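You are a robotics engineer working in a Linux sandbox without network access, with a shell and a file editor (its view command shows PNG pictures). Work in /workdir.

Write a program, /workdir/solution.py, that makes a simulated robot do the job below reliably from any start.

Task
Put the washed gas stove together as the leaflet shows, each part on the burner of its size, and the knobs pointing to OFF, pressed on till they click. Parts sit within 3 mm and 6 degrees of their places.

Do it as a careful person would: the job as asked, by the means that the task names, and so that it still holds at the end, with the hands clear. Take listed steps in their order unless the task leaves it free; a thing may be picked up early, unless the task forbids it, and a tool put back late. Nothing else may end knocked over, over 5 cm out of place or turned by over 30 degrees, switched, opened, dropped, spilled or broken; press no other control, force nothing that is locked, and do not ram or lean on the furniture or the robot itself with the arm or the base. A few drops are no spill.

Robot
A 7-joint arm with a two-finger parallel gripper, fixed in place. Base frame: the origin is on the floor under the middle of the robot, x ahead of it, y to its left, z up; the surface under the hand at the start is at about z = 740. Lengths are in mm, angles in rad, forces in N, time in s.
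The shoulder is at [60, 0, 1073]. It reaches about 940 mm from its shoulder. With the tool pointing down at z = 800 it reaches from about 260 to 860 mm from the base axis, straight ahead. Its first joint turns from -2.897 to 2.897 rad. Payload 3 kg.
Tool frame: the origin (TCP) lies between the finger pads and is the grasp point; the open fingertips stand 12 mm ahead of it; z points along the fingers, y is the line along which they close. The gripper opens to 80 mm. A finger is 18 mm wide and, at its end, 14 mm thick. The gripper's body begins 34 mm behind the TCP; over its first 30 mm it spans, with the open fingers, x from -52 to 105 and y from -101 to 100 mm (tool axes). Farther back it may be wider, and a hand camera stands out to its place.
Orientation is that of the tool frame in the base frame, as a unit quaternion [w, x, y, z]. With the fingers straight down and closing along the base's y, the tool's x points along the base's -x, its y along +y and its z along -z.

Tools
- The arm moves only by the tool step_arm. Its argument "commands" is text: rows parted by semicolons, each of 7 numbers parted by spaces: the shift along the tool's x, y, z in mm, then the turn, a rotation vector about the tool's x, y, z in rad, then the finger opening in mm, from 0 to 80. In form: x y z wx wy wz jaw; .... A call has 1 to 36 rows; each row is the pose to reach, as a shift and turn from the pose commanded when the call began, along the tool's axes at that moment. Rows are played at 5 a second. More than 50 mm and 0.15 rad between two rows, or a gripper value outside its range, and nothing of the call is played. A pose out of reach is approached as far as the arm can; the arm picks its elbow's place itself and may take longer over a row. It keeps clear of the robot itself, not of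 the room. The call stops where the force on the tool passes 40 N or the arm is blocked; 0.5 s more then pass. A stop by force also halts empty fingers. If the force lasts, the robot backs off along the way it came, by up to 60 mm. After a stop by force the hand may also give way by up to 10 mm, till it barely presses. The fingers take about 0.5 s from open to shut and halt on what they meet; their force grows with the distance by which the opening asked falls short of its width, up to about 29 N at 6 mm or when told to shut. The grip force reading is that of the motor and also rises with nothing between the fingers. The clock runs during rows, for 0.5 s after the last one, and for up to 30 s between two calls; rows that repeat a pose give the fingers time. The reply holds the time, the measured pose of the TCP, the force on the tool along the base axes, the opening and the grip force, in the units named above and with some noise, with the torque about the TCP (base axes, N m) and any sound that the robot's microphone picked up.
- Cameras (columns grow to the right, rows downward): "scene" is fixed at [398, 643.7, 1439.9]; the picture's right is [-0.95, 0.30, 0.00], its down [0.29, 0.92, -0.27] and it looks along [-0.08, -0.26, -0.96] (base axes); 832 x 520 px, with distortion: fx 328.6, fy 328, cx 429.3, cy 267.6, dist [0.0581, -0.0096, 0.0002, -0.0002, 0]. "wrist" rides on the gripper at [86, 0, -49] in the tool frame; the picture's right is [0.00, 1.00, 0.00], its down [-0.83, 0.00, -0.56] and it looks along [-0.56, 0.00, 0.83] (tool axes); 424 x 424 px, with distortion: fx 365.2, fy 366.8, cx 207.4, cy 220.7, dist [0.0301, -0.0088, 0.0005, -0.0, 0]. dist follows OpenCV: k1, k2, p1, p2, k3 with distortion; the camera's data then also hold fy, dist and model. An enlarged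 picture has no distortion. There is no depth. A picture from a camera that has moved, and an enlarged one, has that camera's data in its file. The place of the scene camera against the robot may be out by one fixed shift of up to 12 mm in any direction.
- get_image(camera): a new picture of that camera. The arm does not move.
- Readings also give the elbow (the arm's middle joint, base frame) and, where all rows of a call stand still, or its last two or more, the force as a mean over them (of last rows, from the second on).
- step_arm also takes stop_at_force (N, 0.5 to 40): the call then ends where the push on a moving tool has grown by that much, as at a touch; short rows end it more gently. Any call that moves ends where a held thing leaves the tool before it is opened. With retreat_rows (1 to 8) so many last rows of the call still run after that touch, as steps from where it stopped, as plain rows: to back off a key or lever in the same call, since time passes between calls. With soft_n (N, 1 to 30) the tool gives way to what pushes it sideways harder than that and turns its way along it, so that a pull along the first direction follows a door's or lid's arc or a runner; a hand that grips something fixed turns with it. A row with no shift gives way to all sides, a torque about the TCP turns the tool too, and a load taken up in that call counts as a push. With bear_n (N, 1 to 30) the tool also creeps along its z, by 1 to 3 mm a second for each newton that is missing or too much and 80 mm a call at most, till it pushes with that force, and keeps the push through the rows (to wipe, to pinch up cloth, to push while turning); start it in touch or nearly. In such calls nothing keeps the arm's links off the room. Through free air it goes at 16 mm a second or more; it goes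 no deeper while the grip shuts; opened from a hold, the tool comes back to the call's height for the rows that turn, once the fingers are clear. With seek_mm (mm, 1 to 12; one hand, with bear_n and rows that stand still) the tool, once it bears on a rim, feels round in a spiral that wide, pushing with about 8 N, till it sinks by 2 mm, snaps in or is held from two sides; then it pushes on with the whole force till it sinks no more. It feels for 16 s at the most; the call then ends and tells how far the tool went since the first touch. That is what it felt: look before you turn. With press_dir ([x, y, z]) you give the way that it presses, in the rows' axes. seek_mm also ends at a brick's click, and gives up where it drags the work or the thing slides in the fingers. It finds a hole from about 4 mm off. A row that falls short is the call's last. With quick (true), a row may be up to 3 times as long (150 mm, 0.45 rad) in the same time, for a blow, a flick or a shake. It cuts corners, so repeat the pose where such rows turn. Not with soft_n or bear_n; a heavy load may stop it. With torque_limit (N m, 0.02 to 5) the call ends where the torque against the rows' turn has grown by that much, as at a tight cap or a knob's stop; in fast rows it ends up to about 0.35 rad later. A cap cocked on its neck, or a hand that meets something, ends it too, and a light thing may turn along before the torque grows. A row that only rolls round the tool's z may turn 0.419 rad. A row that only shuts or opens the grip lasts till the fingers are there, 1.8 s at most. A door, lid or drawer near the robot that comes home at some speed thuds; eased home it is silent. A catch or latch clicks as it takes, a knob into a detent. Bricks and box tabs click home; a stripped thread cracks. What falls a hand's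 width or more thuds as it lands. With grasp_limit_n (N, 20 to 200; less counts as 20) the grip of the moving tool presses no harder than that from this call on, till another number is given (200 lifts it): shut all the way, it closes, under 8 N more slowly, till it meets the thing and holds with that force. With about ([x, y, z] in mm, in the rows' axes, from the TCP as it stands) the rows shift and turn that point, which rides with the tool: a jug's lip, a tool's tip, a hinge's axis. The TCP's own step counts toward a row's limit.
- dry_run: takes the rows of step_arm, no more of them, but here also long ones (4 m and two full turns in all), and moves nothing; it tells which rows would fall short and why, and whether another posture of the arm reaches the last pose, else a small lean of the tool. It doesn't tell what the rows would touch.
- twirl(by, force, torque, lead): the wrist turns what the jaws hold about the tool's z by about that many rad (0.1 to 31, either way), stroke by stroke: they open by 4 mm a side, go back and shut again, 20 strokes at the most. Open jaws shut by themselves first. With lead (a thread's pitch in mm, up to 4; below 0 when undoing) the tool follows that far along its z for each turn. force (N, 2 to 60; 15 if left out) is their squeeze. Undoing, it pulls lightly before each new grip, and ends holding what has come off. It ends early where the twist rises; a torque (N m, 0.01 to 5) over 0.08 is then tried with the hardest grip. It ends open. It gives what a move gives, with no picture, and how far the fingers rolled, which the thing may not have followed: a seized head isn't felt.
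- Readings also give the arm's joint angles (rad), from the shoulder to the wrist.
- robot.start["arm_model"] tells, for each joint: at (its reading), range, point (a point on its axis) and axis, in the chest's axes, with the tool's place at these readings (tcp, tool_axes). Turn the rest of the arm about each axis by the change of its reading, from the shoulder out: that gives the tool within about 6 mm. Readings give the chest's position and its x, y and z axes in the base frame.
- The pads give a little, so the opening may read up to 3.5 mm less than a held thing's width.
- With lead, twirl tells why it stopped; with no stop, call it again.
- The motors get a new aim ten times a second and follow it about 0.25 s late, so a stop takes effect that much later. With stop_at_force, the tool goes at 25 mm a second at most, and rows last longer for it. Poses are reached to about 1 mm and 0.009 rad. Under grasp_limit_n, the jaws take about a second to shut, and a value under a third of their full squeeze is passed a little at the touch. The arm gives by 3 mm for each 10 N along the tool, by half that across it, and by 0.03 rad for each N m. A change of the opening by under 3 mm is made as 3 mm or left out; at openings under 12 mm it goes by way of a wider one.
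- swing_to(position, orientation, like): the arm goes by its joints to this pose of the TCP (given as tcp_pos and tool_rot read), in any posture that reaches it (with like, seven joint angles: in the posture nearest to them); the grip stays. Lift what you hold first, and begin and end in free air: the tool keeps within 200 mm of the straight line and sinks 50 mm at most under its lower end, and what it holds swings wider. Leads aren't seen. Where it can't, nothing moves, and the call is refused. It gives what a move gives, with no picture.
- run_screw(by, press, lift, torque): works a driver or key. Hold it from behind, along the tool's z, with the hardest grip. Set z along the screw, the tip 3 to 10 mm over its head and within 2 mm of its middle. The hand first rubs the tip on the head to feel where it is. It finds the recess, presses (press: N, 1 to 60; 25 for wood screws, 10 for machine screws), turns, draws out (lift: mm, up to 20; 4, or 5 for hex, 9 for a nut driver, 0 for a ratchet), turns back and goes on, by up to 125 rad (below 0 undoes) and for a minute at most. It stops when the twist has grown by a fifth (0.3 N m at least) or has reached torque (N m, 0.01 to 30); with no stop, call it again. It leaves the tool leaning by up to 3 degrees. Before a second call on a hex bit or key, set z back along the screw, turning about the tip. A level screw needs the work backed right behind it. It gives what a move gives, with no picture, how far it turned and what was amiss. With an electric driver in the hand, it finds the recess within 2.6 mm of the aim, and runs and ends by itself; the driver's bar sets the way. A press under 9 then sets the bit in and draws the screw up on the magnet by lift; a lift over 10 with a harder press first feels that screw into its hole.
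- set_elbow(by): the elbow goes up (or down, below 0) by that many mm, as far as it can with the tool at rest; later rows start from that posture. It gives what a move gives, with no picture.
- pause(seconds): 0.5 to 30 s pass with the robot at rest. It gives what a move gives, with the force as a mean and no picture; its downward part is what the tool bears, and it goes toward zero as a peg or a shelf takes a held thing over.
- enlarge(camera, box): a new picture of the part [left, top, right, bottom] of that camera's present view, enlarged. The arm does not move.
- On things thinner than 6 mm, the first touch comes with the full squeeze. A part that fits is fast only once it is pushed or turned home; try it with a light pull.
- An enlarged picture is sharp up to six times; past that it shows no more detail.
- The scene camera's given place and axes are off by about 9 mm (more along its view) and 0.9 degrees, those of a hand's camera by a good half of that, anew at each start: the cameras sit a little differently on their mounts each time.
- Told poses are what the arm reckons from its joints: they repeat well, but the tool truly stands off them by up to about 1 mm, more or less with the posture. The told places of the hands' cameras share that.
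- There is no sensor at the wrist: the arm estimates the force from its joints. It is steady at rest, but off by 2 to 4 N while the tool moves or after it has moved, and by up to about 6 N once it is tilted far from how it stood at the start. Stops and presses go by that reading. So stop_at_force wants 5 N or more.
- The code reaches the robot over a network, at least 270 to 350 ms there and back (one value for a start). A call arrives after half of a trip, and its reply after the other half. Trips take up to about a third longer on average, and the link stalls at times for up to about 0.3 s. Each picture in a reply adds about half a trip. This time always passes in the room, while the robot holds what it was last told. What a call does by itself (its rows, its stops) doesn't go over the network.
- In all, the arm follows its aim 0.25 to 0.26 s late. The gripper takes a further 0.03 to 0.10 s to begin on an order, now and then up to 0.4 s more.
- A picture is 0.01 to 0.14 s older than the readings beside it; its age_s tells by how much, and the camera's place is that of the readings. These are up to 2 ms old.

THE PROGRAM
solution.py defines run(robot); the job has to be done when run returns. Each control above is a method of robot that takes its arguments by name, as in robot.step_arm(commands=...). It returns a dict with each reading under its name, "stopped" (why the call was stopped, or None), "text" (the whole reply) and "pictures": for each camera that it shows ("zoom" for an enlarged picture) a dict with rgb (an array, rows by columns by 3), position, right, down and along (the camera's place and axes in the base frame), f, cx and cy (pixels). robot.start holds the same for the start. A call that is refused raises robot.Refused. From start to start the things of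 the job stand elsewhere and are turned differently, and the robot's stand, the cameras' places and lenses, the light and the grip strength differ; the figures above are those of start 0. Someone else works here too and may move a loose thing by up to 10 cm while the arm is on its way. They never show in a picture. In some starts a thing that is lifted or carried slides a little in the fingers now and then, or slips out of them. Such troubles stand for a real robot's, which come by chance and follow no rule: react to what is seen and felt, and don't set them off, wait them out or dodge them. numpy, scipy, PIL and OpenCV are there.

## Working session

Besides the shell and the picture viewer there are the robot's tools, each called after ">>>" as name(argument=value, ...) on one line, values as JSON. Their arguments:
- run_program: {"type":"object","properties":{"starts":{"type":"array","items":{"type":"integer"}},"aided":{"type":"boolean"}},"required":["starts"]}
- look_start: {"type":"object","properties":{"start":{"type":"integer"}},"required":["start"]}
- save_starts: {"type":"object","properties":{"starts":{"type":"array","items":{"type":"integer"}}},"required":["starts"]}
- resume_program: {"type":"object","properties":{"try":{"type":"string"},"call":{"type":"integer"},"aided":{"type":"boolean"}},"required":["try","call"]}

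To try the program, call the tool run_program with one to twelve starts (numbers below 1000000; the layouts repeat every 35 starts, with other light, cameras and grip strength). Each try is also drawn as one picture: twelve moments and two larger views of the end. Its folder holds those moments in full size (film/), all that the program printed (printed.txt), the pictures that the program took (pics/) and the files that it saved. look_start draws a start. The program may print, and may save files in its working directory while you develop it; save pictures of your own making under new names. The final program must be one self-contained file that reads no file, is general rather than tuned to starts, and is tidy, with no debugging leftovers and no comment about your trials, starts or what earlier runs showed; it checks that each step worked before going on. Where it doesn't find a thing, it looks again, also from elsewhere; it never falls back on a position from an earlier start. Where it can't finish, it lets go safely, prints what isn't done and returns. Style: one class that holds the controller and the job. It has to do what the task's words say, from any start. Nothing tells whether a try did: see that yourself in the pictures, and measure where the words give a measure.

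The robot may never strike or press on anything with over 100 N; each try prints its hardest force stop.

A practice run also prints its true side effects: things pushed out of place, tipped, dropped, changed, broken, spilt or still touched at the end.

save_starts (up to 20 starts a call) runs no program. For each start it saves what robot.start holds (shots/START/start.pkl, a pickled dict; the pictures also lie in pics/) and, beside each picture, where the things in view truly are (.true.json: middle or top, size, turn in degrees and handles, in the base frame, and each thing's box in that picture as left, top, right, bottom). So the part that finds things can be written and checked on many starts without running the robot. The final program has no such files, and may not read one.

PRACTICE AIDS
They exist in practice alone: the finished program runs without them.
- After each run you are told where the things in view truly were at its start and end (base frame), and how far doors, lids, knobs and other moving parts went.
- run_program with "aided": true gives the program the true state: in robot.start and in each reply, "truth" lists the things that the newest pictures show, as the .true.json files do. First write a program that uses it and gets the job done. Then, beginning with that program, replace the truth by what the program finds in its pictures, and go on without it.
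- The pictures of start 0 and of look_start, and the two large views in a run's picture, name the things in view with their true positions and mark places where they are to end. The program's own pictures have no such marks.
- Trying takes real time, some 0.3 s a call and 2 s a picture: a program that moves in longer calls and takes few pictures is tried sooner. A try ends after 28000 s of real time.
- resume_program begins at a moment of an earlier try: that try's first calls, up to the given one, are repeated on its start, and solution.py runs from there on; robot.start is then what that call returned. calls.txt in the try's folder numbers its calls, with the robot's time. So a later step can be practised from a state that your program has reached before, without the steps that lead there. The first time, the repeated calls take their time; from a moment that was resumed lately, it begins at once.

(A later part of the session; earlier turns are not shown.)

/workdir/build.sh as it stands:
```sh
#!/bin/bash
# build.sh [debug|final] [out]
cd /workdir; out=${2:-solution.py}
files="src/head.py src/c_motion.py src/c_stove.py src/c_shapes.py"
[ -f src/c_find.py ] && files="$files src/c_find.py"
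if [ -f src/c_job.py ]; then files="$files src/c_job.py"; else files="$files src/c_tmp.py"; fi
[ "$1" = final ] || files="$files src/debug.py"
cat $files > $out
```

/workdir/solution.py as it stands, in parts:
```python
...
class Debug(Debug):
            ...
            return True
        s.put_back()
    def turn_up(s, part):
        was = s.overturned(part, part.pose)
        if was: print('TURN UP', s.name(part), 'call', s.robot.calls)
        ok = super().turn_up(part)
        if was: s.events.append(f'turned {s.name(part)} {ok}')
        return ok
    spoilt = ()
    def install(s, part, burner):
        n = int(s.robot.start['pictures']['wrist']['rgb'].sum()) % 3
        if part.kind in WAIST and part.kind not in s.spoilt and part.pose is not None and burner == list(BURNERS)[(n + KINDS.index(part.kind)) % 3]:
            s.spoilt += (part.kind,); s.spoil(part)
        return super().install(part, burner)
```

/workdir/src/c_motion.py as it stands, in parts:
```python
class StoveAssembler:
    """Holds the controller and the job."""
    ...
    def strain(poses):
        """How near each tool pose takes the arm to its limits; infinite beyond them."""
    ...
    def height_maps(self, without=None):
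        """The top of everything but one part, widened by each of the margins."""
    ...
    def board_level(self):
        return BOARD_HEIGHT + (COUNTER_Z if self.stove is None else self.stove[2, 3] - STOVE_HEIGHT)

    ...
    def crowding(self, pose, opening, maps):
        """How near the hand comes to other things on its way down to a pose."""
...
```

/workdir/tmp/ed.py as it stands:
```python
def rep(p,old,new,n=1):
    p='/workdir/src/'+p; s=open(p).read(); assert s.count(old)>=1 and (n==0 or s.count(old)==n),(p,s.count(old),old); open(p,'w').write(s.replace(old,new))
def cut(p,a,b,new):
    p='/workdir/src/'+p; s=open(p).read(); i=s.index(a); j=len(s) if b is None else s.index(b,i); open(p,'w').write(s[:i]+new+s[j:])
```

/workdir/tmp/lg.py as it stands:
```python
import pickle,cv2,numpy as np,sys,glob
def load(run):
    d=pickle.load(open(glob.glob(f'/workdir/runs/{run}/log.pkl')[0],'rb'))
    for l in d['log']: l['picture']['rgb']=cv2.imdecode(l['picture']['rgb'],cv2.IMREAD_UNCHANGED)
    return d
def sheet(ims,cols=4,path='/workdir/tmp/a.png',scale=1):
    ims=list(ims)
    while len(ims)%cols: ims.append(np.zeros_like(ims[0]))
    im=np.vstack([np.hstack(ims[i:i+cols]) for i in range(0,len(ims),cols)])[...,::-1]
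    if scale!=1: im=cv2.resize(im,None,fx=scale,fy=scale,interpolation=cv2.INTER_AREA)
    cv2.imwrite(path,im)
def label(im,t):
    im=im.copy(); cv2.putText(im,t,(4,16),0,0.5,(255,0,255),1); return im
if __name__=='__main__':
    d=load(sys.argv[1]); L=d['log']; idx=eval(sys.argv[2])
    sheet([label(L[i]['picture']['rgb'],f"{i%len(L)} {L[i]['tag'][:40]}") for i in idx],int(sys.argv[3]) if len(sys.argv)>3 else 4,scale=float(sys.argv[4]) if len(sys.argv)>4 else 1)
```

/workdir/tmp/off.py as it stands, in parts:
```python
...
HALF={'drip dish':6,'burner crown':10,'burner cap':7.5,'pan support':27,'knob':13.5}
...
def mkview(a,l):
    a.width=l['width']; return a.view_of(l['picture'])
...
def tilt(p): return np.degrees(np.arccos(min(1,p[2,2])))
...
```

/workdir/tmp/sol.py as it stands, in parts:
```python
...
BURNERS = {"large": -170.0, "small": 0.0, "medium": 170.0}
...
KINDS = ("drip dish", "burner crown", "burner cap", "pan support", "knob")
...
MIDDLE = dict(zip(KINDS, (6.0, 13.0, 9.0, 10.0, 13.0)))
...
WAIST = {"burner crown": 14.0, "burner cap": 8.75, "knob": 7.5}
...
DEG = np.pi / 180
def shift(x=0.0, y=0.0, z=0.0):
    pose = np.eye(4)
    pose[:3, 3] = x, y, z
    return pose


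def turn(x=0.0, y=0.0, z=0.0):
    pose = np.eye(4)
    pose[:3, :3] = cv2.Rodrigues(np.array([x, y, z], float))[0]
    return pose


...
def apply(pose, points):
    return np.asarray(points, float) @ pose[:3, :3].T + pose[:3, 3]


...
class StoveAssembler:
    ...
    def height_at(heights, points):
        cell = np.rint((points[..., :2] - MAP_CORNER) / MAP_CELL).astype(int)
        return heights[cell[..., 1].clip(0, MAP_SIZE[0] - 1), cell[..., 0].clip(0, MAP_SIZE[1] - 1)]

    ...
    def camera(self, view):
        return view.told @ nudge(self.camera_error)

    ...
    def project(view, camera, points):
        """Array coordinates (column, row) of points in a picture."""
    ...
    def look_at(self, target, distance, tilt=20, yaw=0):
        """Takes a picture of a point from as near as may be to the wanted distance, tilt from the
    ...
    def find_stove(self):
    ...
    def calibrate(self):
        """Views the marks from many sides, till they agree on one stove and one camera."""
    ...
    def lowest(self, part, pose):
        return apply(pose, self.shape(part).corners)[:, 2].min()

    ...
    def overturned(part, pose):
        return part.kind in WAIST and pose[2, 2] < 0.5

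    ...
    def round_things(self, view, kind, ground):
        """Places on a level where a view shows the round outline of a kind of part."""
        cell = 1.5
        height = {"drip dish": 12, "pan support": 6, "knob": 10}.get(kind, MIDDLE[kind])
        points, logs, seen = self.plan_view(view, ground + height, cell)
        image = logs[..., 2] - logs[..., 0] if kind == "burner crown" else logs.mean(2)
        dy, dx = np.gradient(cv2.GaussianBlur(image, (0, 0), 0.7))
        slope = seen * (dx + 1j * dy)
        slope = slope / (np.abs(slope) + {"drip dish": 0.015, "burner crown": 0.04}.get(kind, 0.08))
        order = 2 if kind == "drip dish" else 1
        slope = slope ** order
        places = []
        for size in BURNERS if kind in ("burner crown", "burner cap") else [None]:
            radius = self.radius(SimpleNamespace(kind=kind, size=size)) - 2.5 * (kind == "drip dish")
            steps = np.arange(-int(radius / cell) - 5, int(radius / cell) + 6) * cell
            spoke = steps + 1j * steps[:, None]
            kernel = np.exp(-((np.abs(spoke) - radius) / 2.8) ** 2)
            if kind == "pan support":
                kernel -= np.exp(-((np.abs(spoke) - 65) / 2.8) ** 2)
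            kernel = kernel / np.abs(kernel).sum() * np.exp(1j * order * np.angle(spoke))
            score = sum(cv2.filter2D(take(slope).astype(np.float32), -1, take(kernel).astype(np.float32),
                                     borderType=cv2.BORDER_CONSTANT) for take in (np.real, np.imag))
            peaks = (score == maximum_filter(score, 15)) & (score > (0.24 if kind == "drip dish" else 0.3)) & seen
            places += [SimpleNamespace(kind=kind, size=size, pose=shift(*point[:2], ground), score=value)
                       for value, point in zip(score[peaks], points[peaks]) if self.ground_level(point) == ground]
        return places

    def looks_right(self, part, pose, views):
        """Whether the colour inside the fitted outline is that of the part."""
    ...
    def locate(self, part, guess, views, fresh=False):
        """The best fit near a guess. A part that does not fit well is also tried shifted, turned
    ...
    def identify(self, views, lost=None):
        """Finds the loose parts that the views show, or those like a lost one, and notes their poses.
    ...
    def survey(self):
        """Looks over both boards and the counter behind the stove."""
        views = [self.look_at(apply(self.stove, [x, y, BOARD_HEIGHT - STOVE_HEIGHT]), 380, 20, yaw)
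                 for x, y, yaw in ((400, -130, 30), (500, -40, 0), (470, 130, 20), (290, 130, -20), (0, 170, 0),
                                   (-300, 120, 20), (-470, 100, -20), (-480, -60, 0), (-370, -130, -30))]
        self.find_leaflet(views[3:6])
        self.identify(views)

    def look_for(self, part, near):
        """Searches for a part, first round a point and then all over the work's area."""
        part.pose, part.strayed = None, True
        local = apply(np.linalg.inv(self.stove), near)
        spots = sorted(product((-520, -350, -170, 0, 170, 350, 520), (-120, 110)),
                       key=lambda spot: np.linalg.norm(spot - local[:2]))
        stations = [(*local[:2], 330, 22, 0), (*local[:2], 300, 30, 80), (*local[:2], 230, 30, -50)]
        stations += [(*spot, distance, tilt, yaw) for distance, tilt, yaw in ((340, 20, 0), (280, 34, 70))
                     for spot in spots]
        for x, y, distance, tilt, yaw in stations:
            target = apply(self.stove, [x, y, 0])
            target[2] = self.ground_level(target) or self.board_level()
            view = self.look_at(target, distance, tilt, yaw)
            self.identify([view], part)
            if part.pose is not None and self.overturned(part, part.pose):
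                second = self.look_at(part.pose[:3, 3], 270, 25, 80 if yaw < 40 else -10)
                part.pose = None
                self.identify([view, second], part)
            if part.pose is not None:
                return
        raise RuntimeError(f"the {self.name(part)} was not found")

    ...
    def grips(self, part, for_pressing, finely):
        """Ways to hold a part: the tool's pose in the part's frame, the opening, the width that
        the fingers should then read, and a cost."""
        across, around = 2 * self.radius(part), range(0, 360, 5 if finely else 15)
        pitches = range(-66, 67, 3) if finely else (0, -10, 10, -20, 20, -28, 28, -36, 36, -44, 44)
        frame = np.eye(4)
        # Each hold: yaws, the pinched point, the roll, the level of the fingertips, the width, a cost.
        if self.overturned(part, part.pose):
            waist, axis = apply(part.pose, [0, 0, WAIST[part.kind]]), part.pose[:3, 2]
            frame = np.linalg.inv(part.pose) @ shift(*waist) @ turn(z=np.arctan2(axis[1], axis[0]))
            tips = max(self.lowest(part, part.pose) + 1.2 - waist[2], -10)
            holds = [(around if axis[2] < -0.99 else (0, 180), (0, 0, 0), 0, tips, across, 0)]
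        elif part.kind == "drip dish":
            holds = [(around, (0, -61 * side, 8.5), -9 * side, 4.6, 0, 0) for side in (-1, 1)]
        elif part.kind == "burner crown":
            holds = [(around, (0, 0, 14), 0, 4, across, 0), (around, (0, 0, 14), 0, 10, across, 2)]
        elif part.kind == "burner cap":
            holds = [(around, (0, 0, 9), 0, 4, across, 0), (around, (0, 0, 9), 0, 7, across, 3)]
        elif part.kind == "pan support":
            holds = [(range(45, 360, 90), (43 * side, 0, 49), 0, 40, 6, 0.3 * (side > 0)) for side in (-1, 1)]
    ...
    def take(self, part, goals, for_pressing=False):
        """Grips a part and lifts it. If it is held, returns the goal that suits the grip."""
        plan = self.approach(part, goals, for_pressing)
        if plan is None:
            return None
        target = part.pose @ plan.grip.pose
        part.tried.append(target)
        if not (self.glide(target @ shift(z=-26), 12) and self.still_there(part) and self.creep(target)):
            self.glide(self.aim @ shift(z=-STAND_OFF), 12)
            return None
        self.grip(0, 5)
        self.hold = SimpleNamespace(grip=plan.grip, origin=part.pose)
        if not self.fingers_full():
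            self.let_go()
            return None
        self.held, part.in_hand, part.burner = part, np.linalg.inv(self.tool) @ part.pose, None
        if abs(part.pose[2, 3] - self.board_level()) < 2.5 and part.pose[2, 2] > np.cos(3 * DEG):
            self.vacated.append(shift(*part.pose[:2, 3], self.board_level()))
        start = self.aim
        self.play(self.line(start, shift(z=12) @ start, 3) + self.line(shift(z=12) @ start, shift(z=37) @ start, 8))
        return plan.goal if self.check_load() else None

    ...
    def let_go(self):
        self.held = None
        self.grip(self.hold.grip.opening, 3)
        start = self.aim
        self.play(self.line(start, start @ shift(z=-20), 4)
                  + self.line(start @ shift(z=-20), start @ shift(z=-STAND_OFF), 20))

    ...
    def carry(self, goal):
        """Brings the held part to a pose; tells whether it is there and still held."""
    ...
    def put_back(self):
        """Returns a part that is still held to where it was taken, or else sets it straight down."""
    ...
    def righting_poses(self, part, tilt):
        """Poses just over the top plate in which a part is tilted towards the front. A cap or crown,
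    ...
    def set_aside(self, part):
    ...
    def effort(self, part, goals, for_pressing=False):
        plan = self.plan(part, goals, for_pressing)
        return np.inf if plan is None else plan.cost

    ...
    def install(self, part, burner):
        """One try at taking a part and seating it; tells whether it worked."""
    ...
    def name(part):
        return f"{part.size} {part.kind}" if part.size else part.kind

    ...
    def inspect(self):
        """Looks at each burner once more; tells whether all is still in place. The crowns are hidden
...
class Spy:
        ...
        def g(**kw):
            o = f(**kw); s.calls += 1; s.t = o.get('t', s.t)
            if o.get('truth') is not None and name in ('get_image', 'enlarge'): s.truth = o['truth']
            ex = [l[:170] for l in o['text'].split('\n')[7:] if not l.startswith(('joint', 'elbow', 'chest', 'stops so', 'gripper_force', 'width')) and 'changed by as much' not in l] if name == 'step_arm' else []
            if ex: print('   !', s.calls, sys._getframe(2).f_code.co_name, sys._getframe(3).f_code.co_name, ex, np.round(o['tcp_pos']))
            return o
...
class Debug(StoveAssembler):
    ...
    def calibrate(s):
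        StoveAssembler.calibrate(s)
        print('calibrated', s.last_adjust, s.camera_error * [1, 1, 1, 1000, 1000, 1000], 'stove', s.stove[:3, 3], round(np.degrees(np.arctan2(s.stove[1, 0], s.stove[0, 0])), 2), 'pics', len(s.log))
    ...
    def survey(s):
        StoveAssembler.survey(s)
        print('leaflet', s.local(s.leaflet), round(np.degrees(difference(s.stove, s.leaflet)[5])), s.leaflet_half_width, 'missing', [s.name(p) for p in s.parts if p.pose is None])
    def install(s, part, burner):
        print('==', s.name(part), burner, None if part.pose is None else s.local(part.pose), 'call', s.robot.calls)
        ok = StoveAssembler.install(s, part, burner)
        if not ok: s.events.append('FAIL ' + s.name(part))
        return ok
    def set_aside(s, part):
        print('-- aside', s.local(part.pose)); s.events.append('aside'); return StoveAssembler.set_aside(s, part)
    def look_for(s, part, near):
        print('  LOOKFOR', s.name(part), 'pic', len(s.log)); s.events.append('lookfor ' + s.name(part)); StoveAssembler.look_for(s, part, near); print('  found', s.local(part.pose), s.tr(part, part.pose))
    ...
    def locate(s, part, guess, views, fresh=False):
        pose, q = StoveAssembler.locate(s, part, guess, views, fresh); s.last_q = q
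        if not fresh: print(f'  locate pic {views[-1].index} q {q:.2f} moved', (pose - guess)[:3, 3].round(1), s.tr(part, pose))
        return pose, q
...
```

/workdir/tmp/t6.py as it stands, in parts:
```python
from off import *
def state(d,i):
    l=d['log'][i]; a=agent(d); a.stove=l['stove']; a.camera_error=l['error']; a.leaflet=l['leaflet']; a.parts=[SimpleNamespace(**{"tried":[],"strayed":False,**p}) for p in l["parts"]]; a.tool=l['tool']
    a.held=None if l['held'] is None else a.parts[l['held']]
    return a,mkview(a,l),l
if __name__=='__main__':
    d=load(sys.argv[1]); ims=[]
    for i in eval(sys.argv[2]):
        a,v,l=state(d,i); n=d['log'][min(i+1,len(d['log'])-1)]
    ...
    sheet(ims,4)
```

```bash
cd /workdir/tmp && export OMP_NUM_THREADS=1 && cat > t38.py <<'E'
from t6 import *
d=load('029_start42')
for m in d['moves']:
    if 202<=m[0]<=207: print(m[0],apply(np.linalg.inv(d['stove']),m[1][:3,3]).round(1),m[4],m[5],m[6], (np.linalg.inv(d['stove'])@m[1])[:3,2].round(2))
a,v,l=state(d,88); p=[q for q in a.parts if a.name(q)=='large burner cap'][0]
print(p.pose[:3,3], tilt(p.pose))
for t in (100,110,180):
    t0=time.time(); g=a.righting_poses(p,t); print(t,len(g),a.effort(p,g),time.time()-t0)
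maps=a.height_maps(p); G=a.grips(p,False,True); P=np.array([p.pose@g.pose for g in G]); s=a.strain(P); print(len(G),np.isfinite(s).sum())
c=[(round(s[i],1),a.crowding(P[i],G[i].opening,maps),round(G[i].cost,1)) for i in np.flatnonzero(np.isfinite(s))]; print(sorted(x for x in c if np.isfinite(x[1]))[:10])
sheet([label(d['log'][i]['picture']['rgb'],str(i)) for i in (66,67,68,69,70,86,87,88)],4,scale=.7)
E
python t38.py
```

```text
203 [ -85.8 -188.9   16.8] [0.9, 2.0, -1.2] 64.6 None [-0.01 -0.79 -0.61]
205 [ -84.6 -128.8   17.8] [1.9, 0.7, -0.4] 0.0 stopped in row 21: the held thing left the tool; the commanded pose is now the measured one [-0.02 -0.79 -0.61]
206 [ -84.6 -128.7   17.8] [1.7, 0.6, -0.3] 80.0 None [-0.02 -0.79 -0.61]
207 [-83.5 -73.3  60.1] [-0.7, 0.9, -0.4] 80.0 None [-0.02 -0.79 -0.61]
[282.63  41.33 755.55] 178.26008158451958
100 216 inf 1.3720729351043701
110 216 inf 1.0580921173095703
180 216 inf 1.544926643371582
3240 1270
[]
```

View /workdir/tmp/a.png

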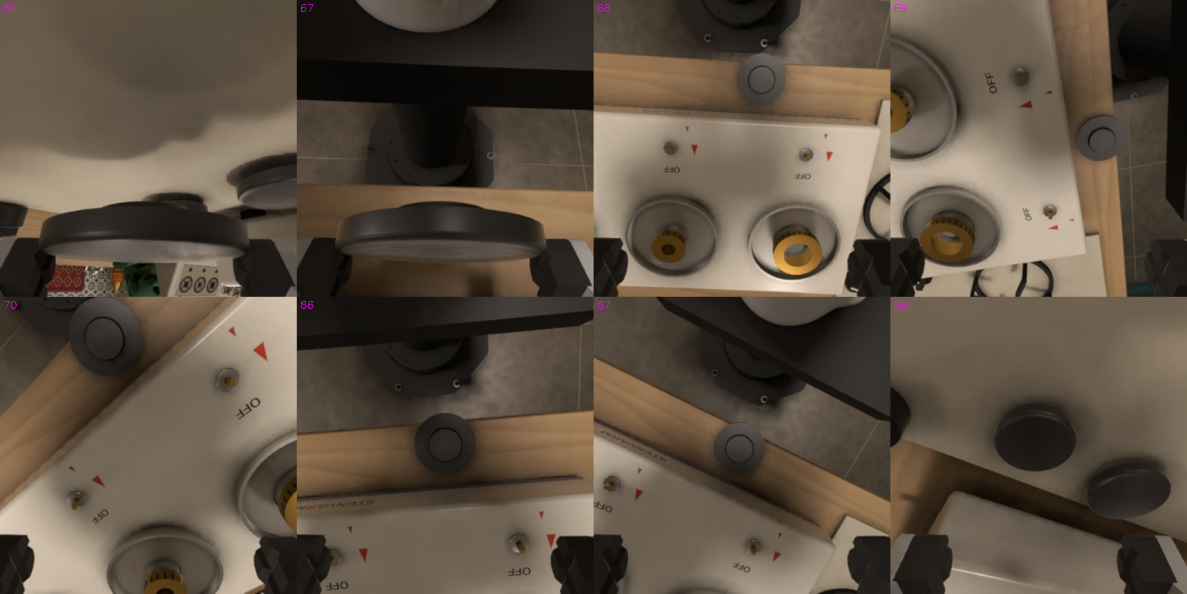

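```bash
cd /workdir/tmp && export OMP_NUM_THREADS=1 && cat > t39.py <<'E'
from t6 import *
d=load('029_start42')
for i in (68,69,70,71,72,86,87):
    a,v,l=state(d,i); p=[q for q in a.parts if a.name(q)=='large burner cap'][0]; p.pose=None; p.strayed=True
    c=np.array([282,41,747.]); 
    pl=[q for g in (a.board_level(),a.stove[2,3]) for q in a.round_things(v,p.kind,g) if np.linalg.norm(q.pose[:2,3]-c[:2])<25]
    out=[]
    for q in pl:
        pr=SimpleNamespace(kind=p.kind,size=q.size,strayed=q.size=='large'); lr=a.looks_right(pr,q.pose,[v]); pose,ql=a.locate(pr,q.pose,[v],True)
        out.append((q.size,round(float(q.score),2),lr,round(float(ql),2),round(tilt(pose)),round(a.lowest(pr,pose)),a.looks_right(pr,pose,[v])))
    a.identify([v],p); print(i,l['tag'][:30],out,p.pose is not None)
E
python t39.py
```

```text
68 look_at<look_for<look_for<spoi [] False
69 look_at<look_for<look_for<spoi [] False
70 look_at<look_for<look_for<spoi [] False
71 look_at<look_for<look_for<spoi [] False
72 look_at<look_for<look_for<spoi [] False
86 look_at<look_for<look_for<spoi [('large', 0.41, np.True_, 0.96, 178, 742, np.True_), ('medium', 0.31, np.True_, 0.3, 0, 749, np.True_)] True
87 look_at<install_all [] False
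```

```bash
cd /workdir/tmp && export OMP_NUM_THREADS=1 && cat > t40.py <<'E'
from t6 import *
import inspect,textwrap
src=textwrap.dedent(inspect.getsource(StoveAssembler.round_things))
def variant(*reps):
    s=src
    for o,n in reps: assert o in s; s=s.replace(o,n)
    ns=dict(vars(sol)); exec(s,ns); return ns['round_things']
low=('else 0.3)','else 0.1)')
V={'mean':variant(low),'red':variant(low,('else logs.mean(2)','else logs.mean(2) if kind=="drip dish" else logs[...,0]')),'red+':variant(low,('else logs.mean(2)','else logs.mean(2) if kind=="drip dish" else logs@[1.3,0,-.3]'))}
d=load('029_start42')
for i in (68,69,70,86,87):
    a,v,l=state(d,i); c=np.array([282,41,747.])
    print(i,{k:[(round(float(q.score),2),(q.pose[:2,3]-c[:2]).round().tolist()) for q in f(a,v,'burner cap',a.board_level()) if q.size=='large' and np.linalg.norm(q.pose[:2,3]-c[:2])<15] for k,f in V.items()})
    u=a.project(v,a.camera(v),c+np.array([[0,18,0],[0,50,-7],[0,-50,-7]])).astype(int).clip(0,423); print(v.rgb[u[:,1],u[:,0]].tolist())
E
python t40.py
```

```text
68 {'mean': [], 'red': [(0.24, [14.0, 1.0])], 'red+': [(0.25, [14.0, 1.0])]}
[[83, 77, 72], [153, 122, 90], [114, 88, 62]]
69 {'mean': [(0.25, [5.0, -7.0])], 'red': [(0.35, [4.0, -5.0])], 'red+': [(0.4, [4.0, -5.0])]}
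[[75, 69, 65], [157, 125, 90], [103, 79, 56]]
70 {'mean': [(0.14, [-10.0, -7.0]), (0.28, [14.0, -1.0])], 'red': [(0.3, [14.0, -1.0])], 'red+': [(0.31, [14.0, -1.0])]}
[[17, 13, 9], [141, 111, 83], [101, 77, 54]]
86 {'mean': [(0.41, [-0.0, 2.0])], 'red': [(0.49, [-0.0, 2.0])], 'red+': [(0.52, [-0.0, 2.0])]}
[[37, 32, 29], [107, 83, 59], [96, 75, 52]]
87 {'mean': [(0.17, [-1.0, 1.0]), (0.21, [14.0, 1.0])], 'red': [(0.31, [-1.0, 1.0])], 'red+': [(0.37, [-1.0, 1.0])]}
[[61, 56, 52], [98, 76, 53], [123, 94, 67]]
```

```bash
cd /workdir/tmp && export OMP_NUM_THREADS=1 && python - <<'E'
from ed import *
rep('c_find.py','''        image = logs[..., 2] - logs[..., 0] if kind == "burner crown" else logs.mean(2)
''','''        image = logs @ {"drip dish": [1 / 3] * 3, "burner crown": [-1, 0, 1]}.get(kind, [1, 0, 0])
''')
E
../build.sh debug tmp/sol.py; cat > t41.py <<'E'
from t6 import *
import glob,os
runs=[os.path.basename(r) for r in sorted(glob.glob('/workdir/runs/02[0-2]_*'))][int(sys.argv[1])::2]
for run in runs:
    d=load(run); idx=[i for i,l in enumerate(d['log']) if l['tag'].startswith('look_at<survey')]
    a,v,l=state(d,idx[-1]); a.leaflet=d['log'][idx[-1]+1]['leaflet']; V=[mkview(a,d['log'][i]) for i in idx]; t0=time.time()
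    a.identify(V); old=d['log'][idx[-1]+1]['parts']; out=[]
    for p in a.parts:
        if p.pose is None: out.append(('MISSING',a.name(p))); continue
        e=min(np.abs(o['pose']-p.pose).max() if o['pose'] is not None else 999 for o in old if (o['kind'],o['size'])==(p.kind,p.size))
        if e>2: out.append((a.name(p),round(float(e),1)))
    print(run,out,'old missing',sum(o['pose'] is None for o in old),round(time.time()-t0),flush=True)
E
(python t41.py 0 > o1.txt 2>&1 &) ; timeout 570 python t41.py 1 > o2.txt 2>&1; sleep 20; cat o1.txt o2.txt
```

```text
020_start10 [] old missing 0 20
020_start12 [] old missing 0 16
020_start14 [] old missing 0 21
020_start4 [] old missing 0 16
021_start15 [] old missing 0 23
021_start20 [] old missing 0 25
021_start22 [] old missing 0 21
021_start24 [] old missing 0 26
021_start26 [] old missing 0 19
022_start51 [] old missing 0 19
022_start63 [] old missing 0 20
022_start65 [] old missing 0 22
022_start67 [] old missing 0 21
022_start69 [] old missing 0 15
020_start11 [] old missing 0 20
020_start13 [] old missing 0 18
020_start18 [] old missing 0 25
020_start9 [] old missing 0 20
021_start17 [] old missing 0 23
021_start21 [] old missing 0 23
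021_start23 [] old missing 0 20
021_start25 [] old missing 0 22
022_start46 [] old missing 0 22
022_start62 [] old missing 0 21
022_start64 [] old missing 0 20
022_start66 [] old missing 0 19
022_start68 [] old missing 0 20
```

```bash
cd /workdir/tmp && export OMP_NUM_THREADS=1 && grep -n "floor\|tips = max" ../src/c_job.py; python - <<'E'
from ed import *
s=open('/workdir/src/c_job.py').read()
if 'floor = max' not in s:
    rep('c_job.py','''            tips = max(self.lowest(part, part.pose) + 1.2 - waist[2], -10)
''','''            floor = max(self.lowest(part, part.pose), self.height_at(self.height_maps(part)[-1], waist))
            tips = max(floor + 0.5 - waist[2], -10)
''')
E
cat > ../src/exp3.py <<'E'

class Debug(Debug):
    """drops knobs at odd leans, then lets the job recover"""
    def turn_up(s, part):
        was = s.overturned(part, part.pose)
        if was: print('TURN UP', s.name(part), 'call', s.robot.calls)
        ok = super().turn_up(part)
        if was: s.events.append(f'turned {s.name(part)} {ok}')
        return ok
    def drop(s, part, tilt, height):
        print('DROP', s.name(part), tilt, height)
        goals = [s.stove @ shift(x, -80, height) @ turn(z=a * DEG) @ turn(x=tilt * DEG) @ turn(z=b * DEG) for x in (-85, 85) for a in (0, 90, 180, 270) for b in range(0, 360, 30)]
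        goal = s.take(part, goals)
        if goal is not None and s.carry(goal):
            s.let_go(); s.look_for(part, goal[:3, 3])
            c = apply(part.pose, [0, 0, 13]); T = min((t for t in s.robot.truth if t['name'].endswith(s.name(part))), key=lambda t: np.linalg.norm(c - t['centre']))
            s.events.append(f'DROPPED {np.degrees(np.arccos(part.pose[2, 2])):.0f}/{T["tilt"]} e{np.linalg.norm(c - T["centre"]):.0f}')
        s.put_back()
    def assemble(s):
        s.find_stove(); s.calibrate(); s.survey()
        rng = np.random.default_rng(int(s.robot.start['pictures']['wrist']['rgb'].sum()))
        for k, b in zip(s.parts[12:], BURNERS):
            if s.set_aside(k): s.drop(k, rng.choice([55, 65, 75]), rng.choice([50, 70, 90]))
            for _ in range(4):
                if s.install(k, b): break
                k.failures += 1; k.strayed = True; s.identify([s.look_at(k.pose[:3, 3], 330, 22, 70 * (k.failures % 3) - 50)])
E
../build.sh debug tmp/sol.py; cat sol.py ../src/exp3.py > ../solution.py; python -c "
import ast;ast.parse(open('/workdir/solution.py').read()); print('ok')"
```

```text
13:            tips = max(self.lowest(part, part.pose) + 1.2 - waist[2], -10)
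ok
```

>>> run_program(starts=[39,40,43,44], aided=true)

```text
start 39: the program ran to its end; ended at 755 s after 271 calls; force stops 0; side effects: none; picture: runs/030_start39/film.png
truly, at the start (base frame, mm): gas stove middle [417.0, 318.0, 782.0], turned -45.0 degrees; large drip dish middle [839.0, -19.0, 754.0], turned -45.0 degrees; large burner crown middle [219.0, 682.0, 758.0], turned -46.0 degrees; large burner cap middle [732.0, 46.0, 755.0], turned -45.0 degrees; pan support middle [-25.0, 626.0, 775.0], turned -46.0 degrees; small drip dish middle [730.0, -129.0, 754.0], turned -45.0 degrees; small burner crown middle [26.0, 508.0, 758.0], turned -46.0 degrees; small burner cap middle [721.0, 156.0, 755.0], turned -45.0 degrees; pan support middle [150.0, 566.0, 775.0], turned -31.0 degrees; medium drip dish middle [612.0, -18.0, 754.0], turned -45.0 degrees; medium burner crown middle [86.0, 449.0, 758.0], turned -46.0 degrees; medium burner cap middle [647.0, 118.0, 755.0], turned 53.0 degrees; pan support middle [97.0, 744.0, 775.0], turned -16.0 degrees; stove knob middle [275.0, 617.0, 761.0], turned -46.0 degrees; stove knob middle [777.0, 252.0, 759.0], turned -73.0 degrees; stove knob middle [916.0, 100.0, 761.0], turned -104.0 degrees
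truly, at the end (base frame, mm): gas stove middle [417.0, 318.0, 782.0], turned -45.0 degrees; large drip dish middle [839.0, -19.0, 754.0], turned -45.0 degrees; large burner crown middle [219.0, 682.0, 758.0], turned -46.0 degrees; large burner cap middle [732.0, 46.0, 755.0], turned -45.0 degrees; pan support middle [-25.0, 626.0, 775.0], turned -46.0 degrees; small drip dish middle [730.0, -129.0, 754.0], turned -45.0 degrees; small burner crown middle [26.0, 508.0, 758.0], turned -46.0 degrees; small burner cap middle [721.0, 156.0, 755.0], turned -45.0 degrees; pan support middle [150.0, 566.0, 775.0], turned -31.0 degrees; medium drip dish middle [612.0, -18.0, 754.0], turned -45.0 degrees; medium burner crown middle [86.0, 449.0, 758.0], turned -46.0 degrees; medium burner cap middle [647.0, 118.0, 755.0], turned 53.0 degrees; pan support middle [97.0, 744.0, 775.0], turned -16.0 degrees; stove knob middle [464.0, 125.0, 823.0], turned -45.0 degrees; stove knob middle [344.0, 245.0, 823.0], turned -45.0 degrees; stove knob middle [223.0, 365.0, 823.0], turned -45.0 degrees
 Not done: large drip dish, small drip dish, medium drip dish, large burner crown, small burner crown, medium burner crown, large burner cap, small burner cap, medium burner cap, pan support, pan suppo aside x3, lookfor knob x6, DROPPED 90/90 e2, turned knob True x2, DROPPED 0/0 e1, DROPPED 179/180 e3 x1
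calls 271 pics 92 sim 754.5 cpu 115

start 40: the program ran to its end; ended at 585 s after 227 calls; force stops 0; side effects: none; picture: runs/030_start40/film.png
truly, at the start (base frame, mm): gas stove middle [417.0, 318.0, 782.0], turned -45.0 degrees; large drip dish middle [832.0, -32.0, 754.0], turned 43.0 degrees; large burner crown middle [230.0, 696.0, 758.0], turned -47.0 degrees; large burner cap middle [732.0, 46.0, 755.0], turned -45.0 degrees; pan support middle [-16.0, 642.0, 775.0], turned -47.0 degrees; small drip dish middle [730.0, -129.0, 754.0], turned -45.0 degrees; small burner crown middle [34.0, 524.0, 758.0], turned -47.0 degrees; small burner cap middle [721.0, 156.0, 755.0], turned -45.0 degrees; pan support middle [160.0, 581.0, 775.0], turned -32.0 degrees; medium drip dish middle [612.0, -18.0, 754.0], turned -45.0 degrees; medium burner crown middle [54.0, 441.0, 755.0], turned -68.0 degrees; medium burner cap middle [658.0, 106.0, 755.0], turned -45.0 degrees; pan support middle [191.0, 829.0, 775.0], turned -134.0 degrees; stove knob middle [276.0, 647.0, 761.0], turned -153.0 degrees; stove knob middle [853.0, 139.0, 761.0], turned -5.0 degrees; stove knob middle [759.0, 197.0, 761.0], turned 45.0 degrees
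truly, at the end (base frame, mm): gas stove middle [417.0, 318.0, 782.0], turned -45.0 degrees; large drip dish middle [832.0, -32.0, 754.0], turned 43.0 degrees; large burner crown middle [230.0, 696.0, 758.0], turned -47.0 degrees; large burner cap middle [732.0, 46.0, 755.0], turned -45.0 degrees; pan support middle [-16.0, 642.0, 775.0], turned -47.0 degrees; small drip dish middle [730.0, -129.0, 754.0], turned -45.0 degrees; small burner crown middle [34.0, 524.0, 758.0], turned -47.0 degrees; small burner cap middle [721.0, 156.0, 755.0], turned -45.0 degrees; pan support middle [160.0, 581.0, 775.0], turned -32.0 degrees; medium drip dish middle [612.0, -18.0, 754.0], turned -45.0 degrees; medium burner crown middle [53.0, 441.0, 755.0], turned -68.0 degrees; medium burner cap middle [658.0, 106.0, 755.0], turned -45.0 degrees; pan support middle [191.0, 829.0, 775.0], turned -134.0 degrees; stove knob middle [344.0, 245.0, 823.0], turned -45.0 degrees; stove knob middle [223.0, 365.0, 823.0], turned -45.0 degrees; stove knob middle [464.0, 124.0, 823.0], turned -45.0 degrees
 Not done: large drip dish, small drip dish, medium drip dish, large burner crown, small burner crown, medium burner crown, large burner cap, small burner cap, medium burner cap, pan support, pan suppo aside x3, lookfor knob x4, DROPPED 88/90 e1, turned knob True, DROPPED 0/0 e1, DROPPED 0/0 e2 x1
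calls 227 pics 74 sim 584.6 cpu 49

start 43: the program ran to its end; ended at 700 s after 262 calls; force stops 0; side effects: none; picture: runs/030_start43/film.png
truly, at the start (base frame, mm): gas stove middle [411.0, 305.0, 782.0], turned -45.0 degrees; large drip dish middle [839.0, -19.0, 754.0], turned -45.0 degrees; large burner crown middle [223.0, 689.0, 758.0], turned -45.0 degrees; large burner cap middle [732.0, 46.0, 755.0], turned -45.0 degrees; pan support middle [-21.0, 629.0, 775.0], turned -45.0 degrees; small drip dish middle [730.0, -129.0, 754.0], turned -45.0 degrees; small burner crown middle [32.0, 513.0, 758.0], turned -45.0 degrees; small burner cap middle [708.0, 162.0, 755.0], turned 122.0 degrees; pan support middle [155.0, 573.0, 775.0], turned -30.0 degrees; medium drip dish middle [600.0, -6.0, 754.0], turned -150.0 degrees; medium burner crown middle [93.0, 454.0, 758.0], turned -45.0 degrees; medium burner cap middle [658.0, 106.0, 755.0], turned -45.0 degrees; pan support middle [99.0, 750.0, 775.0], turned -15.0 degrees; stove knob middle [279.0, 626.0, 761.0], turned -45.0 degrees; stove knob middle [841.0, 197.0, 758.0], turned 49.0 degrees; stove knob middle [773.0, 137.0, 761.0], turned 169.0 degrees
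truly, at the end (base frame, mm): gas stove middle [411.0, 305.0, 782.0], turned -45.0 degrees; large drip dish middle [839.0, -19.0, 754.0], turned -45.0 degrees; large burner crown middle [223.0, 689.0, 758.0], turned -45.0 degrees; large burner cap middle [732.0, 46.0, 755.0], turned -45.0 degrees; pan support middle [-21.0, 629.0, 775.0], turned -45.0 degrees; small drip dish middle [730.0, -129.0, 754.0], turned -45.0 degrees; small burner crown middle [32.0, 513.0, 758.0], turned -45.0 degrees; small burner cap middle [708.0, 162.0, 755.0], turned 122.0 degrees; pan support middle [155.0, 573.0, 775.0], turned -30.0 degrees; medium drip dish middle [600.0, -6.0, 754.0], turned -150.0 degrees; medium burner crown middle [93.0, 454.0, 758.0], turned -45.0 degrees; medium burner cap middle [658.0, 106.0, 755.0], turned -45.0 degrees; pan support middle [99.0, 750.0, 775.0], turned -15.0 degrees; stove knob middle [459.0, 112.0, 823.0], turned -45.0 degrees; stove knob middle [217.0, 350.0, 823.0], turned -45.0 degrees; stove knob middle [338.0, 231.0, 823.0], turned -45.0 degrees
 Not done: large drip dish, small drip dish, medium drip dish, large burner crown, small burner crown, medium burner crown, large burner cap, small burner cap, medium burner cap, pan support, pan suppo aside x3, lookfor knob x6, DROPPED 82/83 e0, turned knob True x3, DROPPED 88/90 e1, DROPPED 83/85 e1 x1
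calls 262 pics 86 sim 699.6 cpu 88

start 44: the program ran to its end; ended at 624 s after 221 calls; force stops 0; side effects: none; picture: runs/030_start44/film.png
truly, at the start (base frame, mm): gas stove middle [488.0, 78.0, 782.0], turned -90.0 degrees; large drip dish middle [530.0, -457.0, 754.0], turned -90.0 degrees; large burner crown middle [597.0, 474.0, 758.0], turned -92.0 degrees; large burner cap middle [488.0, -340.0, 755.0], turned 77.0 degrees; pan support middle [387.0, 612.0, 775.0], turned -92.0 degrees; small drip dish middle [375.0, -457.0, 754.0], turned -90.0 degrees; small burner crown middle [318.0, 478.0, 758.0], turned -108.0 degrees; small burner cap middle [570.0, -250.0, 755.0], turned -90.0 degrees; pan support middle [466.0, 444.0, 775.0], turned -77.0 degrees; medium drip dish middle [370.0, -295.0, 754.0], turned -90.0 degrees; medium burner crown middle [325.0, 409.0, 758.0], turned -93.0 degrees; medium burner cap middle [490.0, -240.0, 755.0], turned -90.0 degrees; pan support middle [557.0, 606.0, 775.0], turned -62.0 degrees; stove knob middle [589.0, 390.0, 761.0], turned -92.0 degrees; stove knob middle [666.0, -220.0, 761.0], turned 164.0 degrees; stove knob middle [659.0, -405.0, 761.0], turned 168.0 degrees
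truly, at the end (base frame, mm): gas stove middle [488.0, 78.0, 782.0], turned -90.0 degrees; large drip dish middle [530.0, -457.0, 754.0], turned -90.0 degrees; large burner crown middle [597.0, 474.0, 758.0], turned -92.0 degrees; large burner cap middle [488.0, -340.0, 755.0], turned 77.0 degrees; pan support middle [387.0, 612.0, 775.0], turned -92.0 degrees; small drip dish middle [375.0, -457.0, 754.0], turned -90.0 degrees; small burner crown middle [318.0, 478.0, 758.0], turned -108.0 degrees; small burner cap middle [570.0, -250.0, 755.0], turned -90.0 degrees; pan support middle [466.0, 444.0, 775.0], turned -77.0 degrees; medium drip dish middle [370.0, -295.0, 754.0], turned -90.0 degrees; medium burner crown middle [325.0, 409.0, 758.0], turned -93.0 degrees; medium burner cap middle [490.0, -240.0, 755.0], turned -90.0 degrees; pan support middle [557.0, 606.0, 775.0], turned -62.0 degrees; stove knob middle [385.0, 248.0, 823.0], turned -90.0 degrees; stove knob middle [384.0, 78.0, 823.0], turned -90.0 degrees; stove knob middle [454.0, 184.0, 824.0], turned -167.0 degrees
 Not done: large drip dish, small drip dish, medium drip dish, large burner crown, small burner crown, medium burner crown, large burner cap, small burner cap, medium burner cap, pan support, pan suppo aside x3, lookfor knob x5, DROPPED 89/90 e1 x2, turned knob True x2, DROPPED 89/0 e169, turned knob False x4, FAIL knob x4
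calls 221 pics 76 sim 624.2 cpu 106
```

```bash
cd /workdir && n=$(grep -n "DROP" runs/030_start44/diag.txt | tail -1 | cut -d: -f1); tail -n +$n runs/030_start44/diag.txt | cut -c1-170; cd tmp; python lg.py 030_start44 "range(-9,-1)" 4 0.7
```

```text
DROP knob 65 90
  plan c0.7 lean 10->55 w11 yaw 174->63
  locate pic 66 q 0.97 moved [-1.   0.9 -1. ] vs truth [-0.3  0.5 -0.4] tilt 0.2/0 dyaw 0.7
  still pic 67 True q 0.95 
  load pic 68 True w 11.0 q 0.97/0.97 off [-0.3 -0.5 -0.1] [ 0.1 -0.2  0.1] vs truth [-0.2  1.2 -0.2] tilt 0.2/0 dyaw 0.7
  load pic 69 True w 11.0 q 0.97/0.97 off [ 0.2 -0.5  0.3] [ 0.  -0.2  0.1] vs truth [-0.3 -0.4 -0.6] tilt 64.8/64 dyaw -0.1
  LOOKFOR knob pic 70
  untwist 207 1 [0.27 0.36 0.61] -> [0.51 0.32 0.35] [-0.  0. -0.]
  found [-318. -107.  -39.] vs truth [ 34.7 155.7 -55.8] tilt 89.2/0 dyaw -142.6
== knob medium [-318. -107.  -39.] call 212
TURN UP knob call 212
  plan NONE
  plan NONE
  plan NONE
== knob medium [-318. -107.  -39.] call 214
TURN UP knob call 214
  plan NONE
  plan NONE
  plan NONE
== knob medium [-318. -107.  -39.] call 216
TURN UP knob call 216
  plan NONE
  plan NONE
  plan NONE
== knob medium [-318. -107.  -39.] call 218
TURN UP knob call 218
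  plan NONE
  plan NONE
  plan NONE
Not done: large drip dish, small drip dish, medium drip dish, large burner crown, small burner crown, medium burner crown, large burner cap, small burner cap, medium burn
```

View /workdir/tmp/a.png

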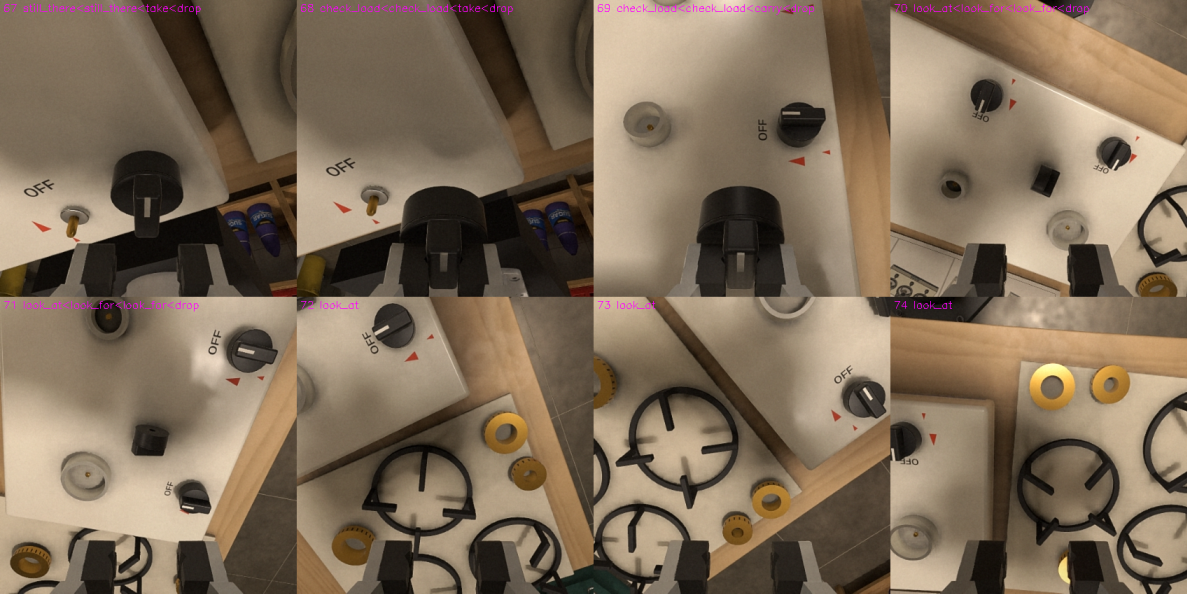

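```bash
cd /workdir/tmp && export OMP_NUM_THREADS=1 && python - <<'E'
from ed import *
rep('c_find.py','''                second = self.look_at(part.pose[:3, 3], 270, 25, 80 if yaw < 40 else -10)
                part.pose = None
                self.identify([view, second], part)
''','''                place = shift(*apply(part.pose, [0, 0, MIDDLE[part.kind]])[:2], self.lowest(part, part.pose))
                second = self.look_at(place[:3, 3], 270, 25, 80 if yaw < 40 else -10)
                pose, quality = self.locate(part, place, [view, second], fresh=True)
                part.pose = pose if quality > 0.7 else None
''')
rep('c_find.py','''        """Searches for a part, first round a point and then all over the work's area."""
''','''        """Searches for a part, first round a point and then all over the work's area. One that seems
        to be overturned has to show so from a second side."""
''')
rep('c_job.py','''                self.let_go()
                self.look_for(part, goal[:3, 3])
            self.put_back()
''','''                self.let_go()
                part.pose = goal
            self.put_back()
            self.look_for(part, part.pose[:3, 3])
''')
E
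../build.sh debug tmp/sol.py; cat > t42.py <<'E'
from t6 import *
import glob,os
for run in ('030_start44','030_start43','030_start39','030_start40','029_start37','029_start38'):
    d=load(run); L=d['log']
    for i in range(len(L)-1):
        l=L[i]
        if not (l['tag'].startswith('look_at<look_for') and L[i+1]['tag']==l['tag']): continue
        lost=[k for k,p in enumerate(l['parts']) if p['pose'] is None]
        if not lost or L[i+1]['parts'][lost[0]]['pose'] is None: continue
        a,v,_=state(d,i); p=a.parts[lost[0]]; a.identify([v],p); v2=mkview(a,L[i+1]); t1=tilt(p.pose); q1=a.locate(p,p.pose,[v])[1]
        place=shift(*apply(p.pose,[0,0,MIDDLE[p.kind]])[:2],a.lowest(p,p.pose)); pose,q=a.locate(p,place,[v,v2],True)
        c=apply(pose,[0,0,HALF[p.kind]]); T=min((t for t in l['truth'] if t['name'].endswith(a.name(p))),key=lambda t:np.linalg.norm(c-t['centre']))
        print(run,i,a.name(p),'first %d q%.2f'%(t1,q1),'joint %d q%.2f'%(tilt(pose),q),'truth',T['tilt'],(c-T['centre']).round(1),flush=True)
E
python t42.py
```

```text
030_start44 30 knob first 89 q0.98 joint 89 q0.98 truth 90 [-0.8  0.  -0.9]
030_start44 50 knob first 89 q0.97 joint 89 q0.97 truth 90 [-0.  -0.2 -0.4]
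030_start44 70 knob first 101 q0.89 joint 84 q0.78 truth 85 [-0.7 -0.6 -1.3]
030_start43 33 knob first 80 q0.93 joint 81 q0.86 truth 83 [ 0.7  0.1 -0.1]
030_start43 53 knob first 88 q0.97 joint 88 q0.81 truth 90 [-0.4 -0.3  0.1]
030_start43 74 knob first 84 q0.92 joint 84 q0.88 truth 85 [-0.4 -0.1 -0. ]
030_start39 33 knob first 89 q0.95 joint 90 q0.94 truth 90 [-1.   0.8  1.2]
030_start39 67 knob first 179 q0.96 joint 179 q0.90 truth 180 [-0.8 -0.3  1.8]
030_start39 78 knob first 131 q0.93 joint 89 q0.91 truth 88 [-0.5  0.4 -0.7]
030_start39 80 knob first 90 q0.90 joint 90 q0.93 truth 88 [-0.2 -0.   1.2]
030_start40 33 knob first 88 q0.99 joint 88 q0.88 truth 90 [ 0.1 -0.7  0.1]
029_start37 54 medium burner crown first 178 q0.90 joint 178 q0.85 truth 180 [ 0.3 -0.5 -0.1]
029_start37 71 large burner cap first 177 q0.97 joint 176 q0.92 truth 180 [-0.5  0.5  1.1]
029_start38 52 small burner crown first 178 q0.83 joint 178 q0.83 truth 180 [0.2 0.5 0.4]
029_start38 84 medium burner cap first 176 q0.96 joint 174 q0.92 truth 180 [0.1 0.8 2.1]
```

```bash
cd /workdir/tmp && python - <<'E'
s=open('../src/exp3.py').read(); s=s[:s.index('    def assemble(s):')]
s+='''    spoilt = ()
    def install(s, part, burner):
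        n = int(s.robot.start['pictures']['wrist']['rgb'].sum()); rng = np.random.default_rng(n + len(s.spoilt))
        if part.kind in WAIST and part.kind not in s.spoilt and part.pose is not None and burner == list(BURNERS)[(n + KINDS.index(part.kind)) % 3]:
            s.spoilt += (part.kind,)
            if part.kind != 'knob' or s.set_aside(part): s.drop(part, rng.choice([30, 45, 60]), rng.choice([90, 110]))
        return super().install(part, burner)
'''
open('../src/exp4.py','w').write(s.replace("f'DROPPED {np","f'DROPPED {s.name(part)} {np"))
E
cat sol.py ../src/exp4.py > ../solution.py; python -c "
import ast;ast.parse(open('/workdir/solution.py').read()); print('ok')"
```

```text
ok
```

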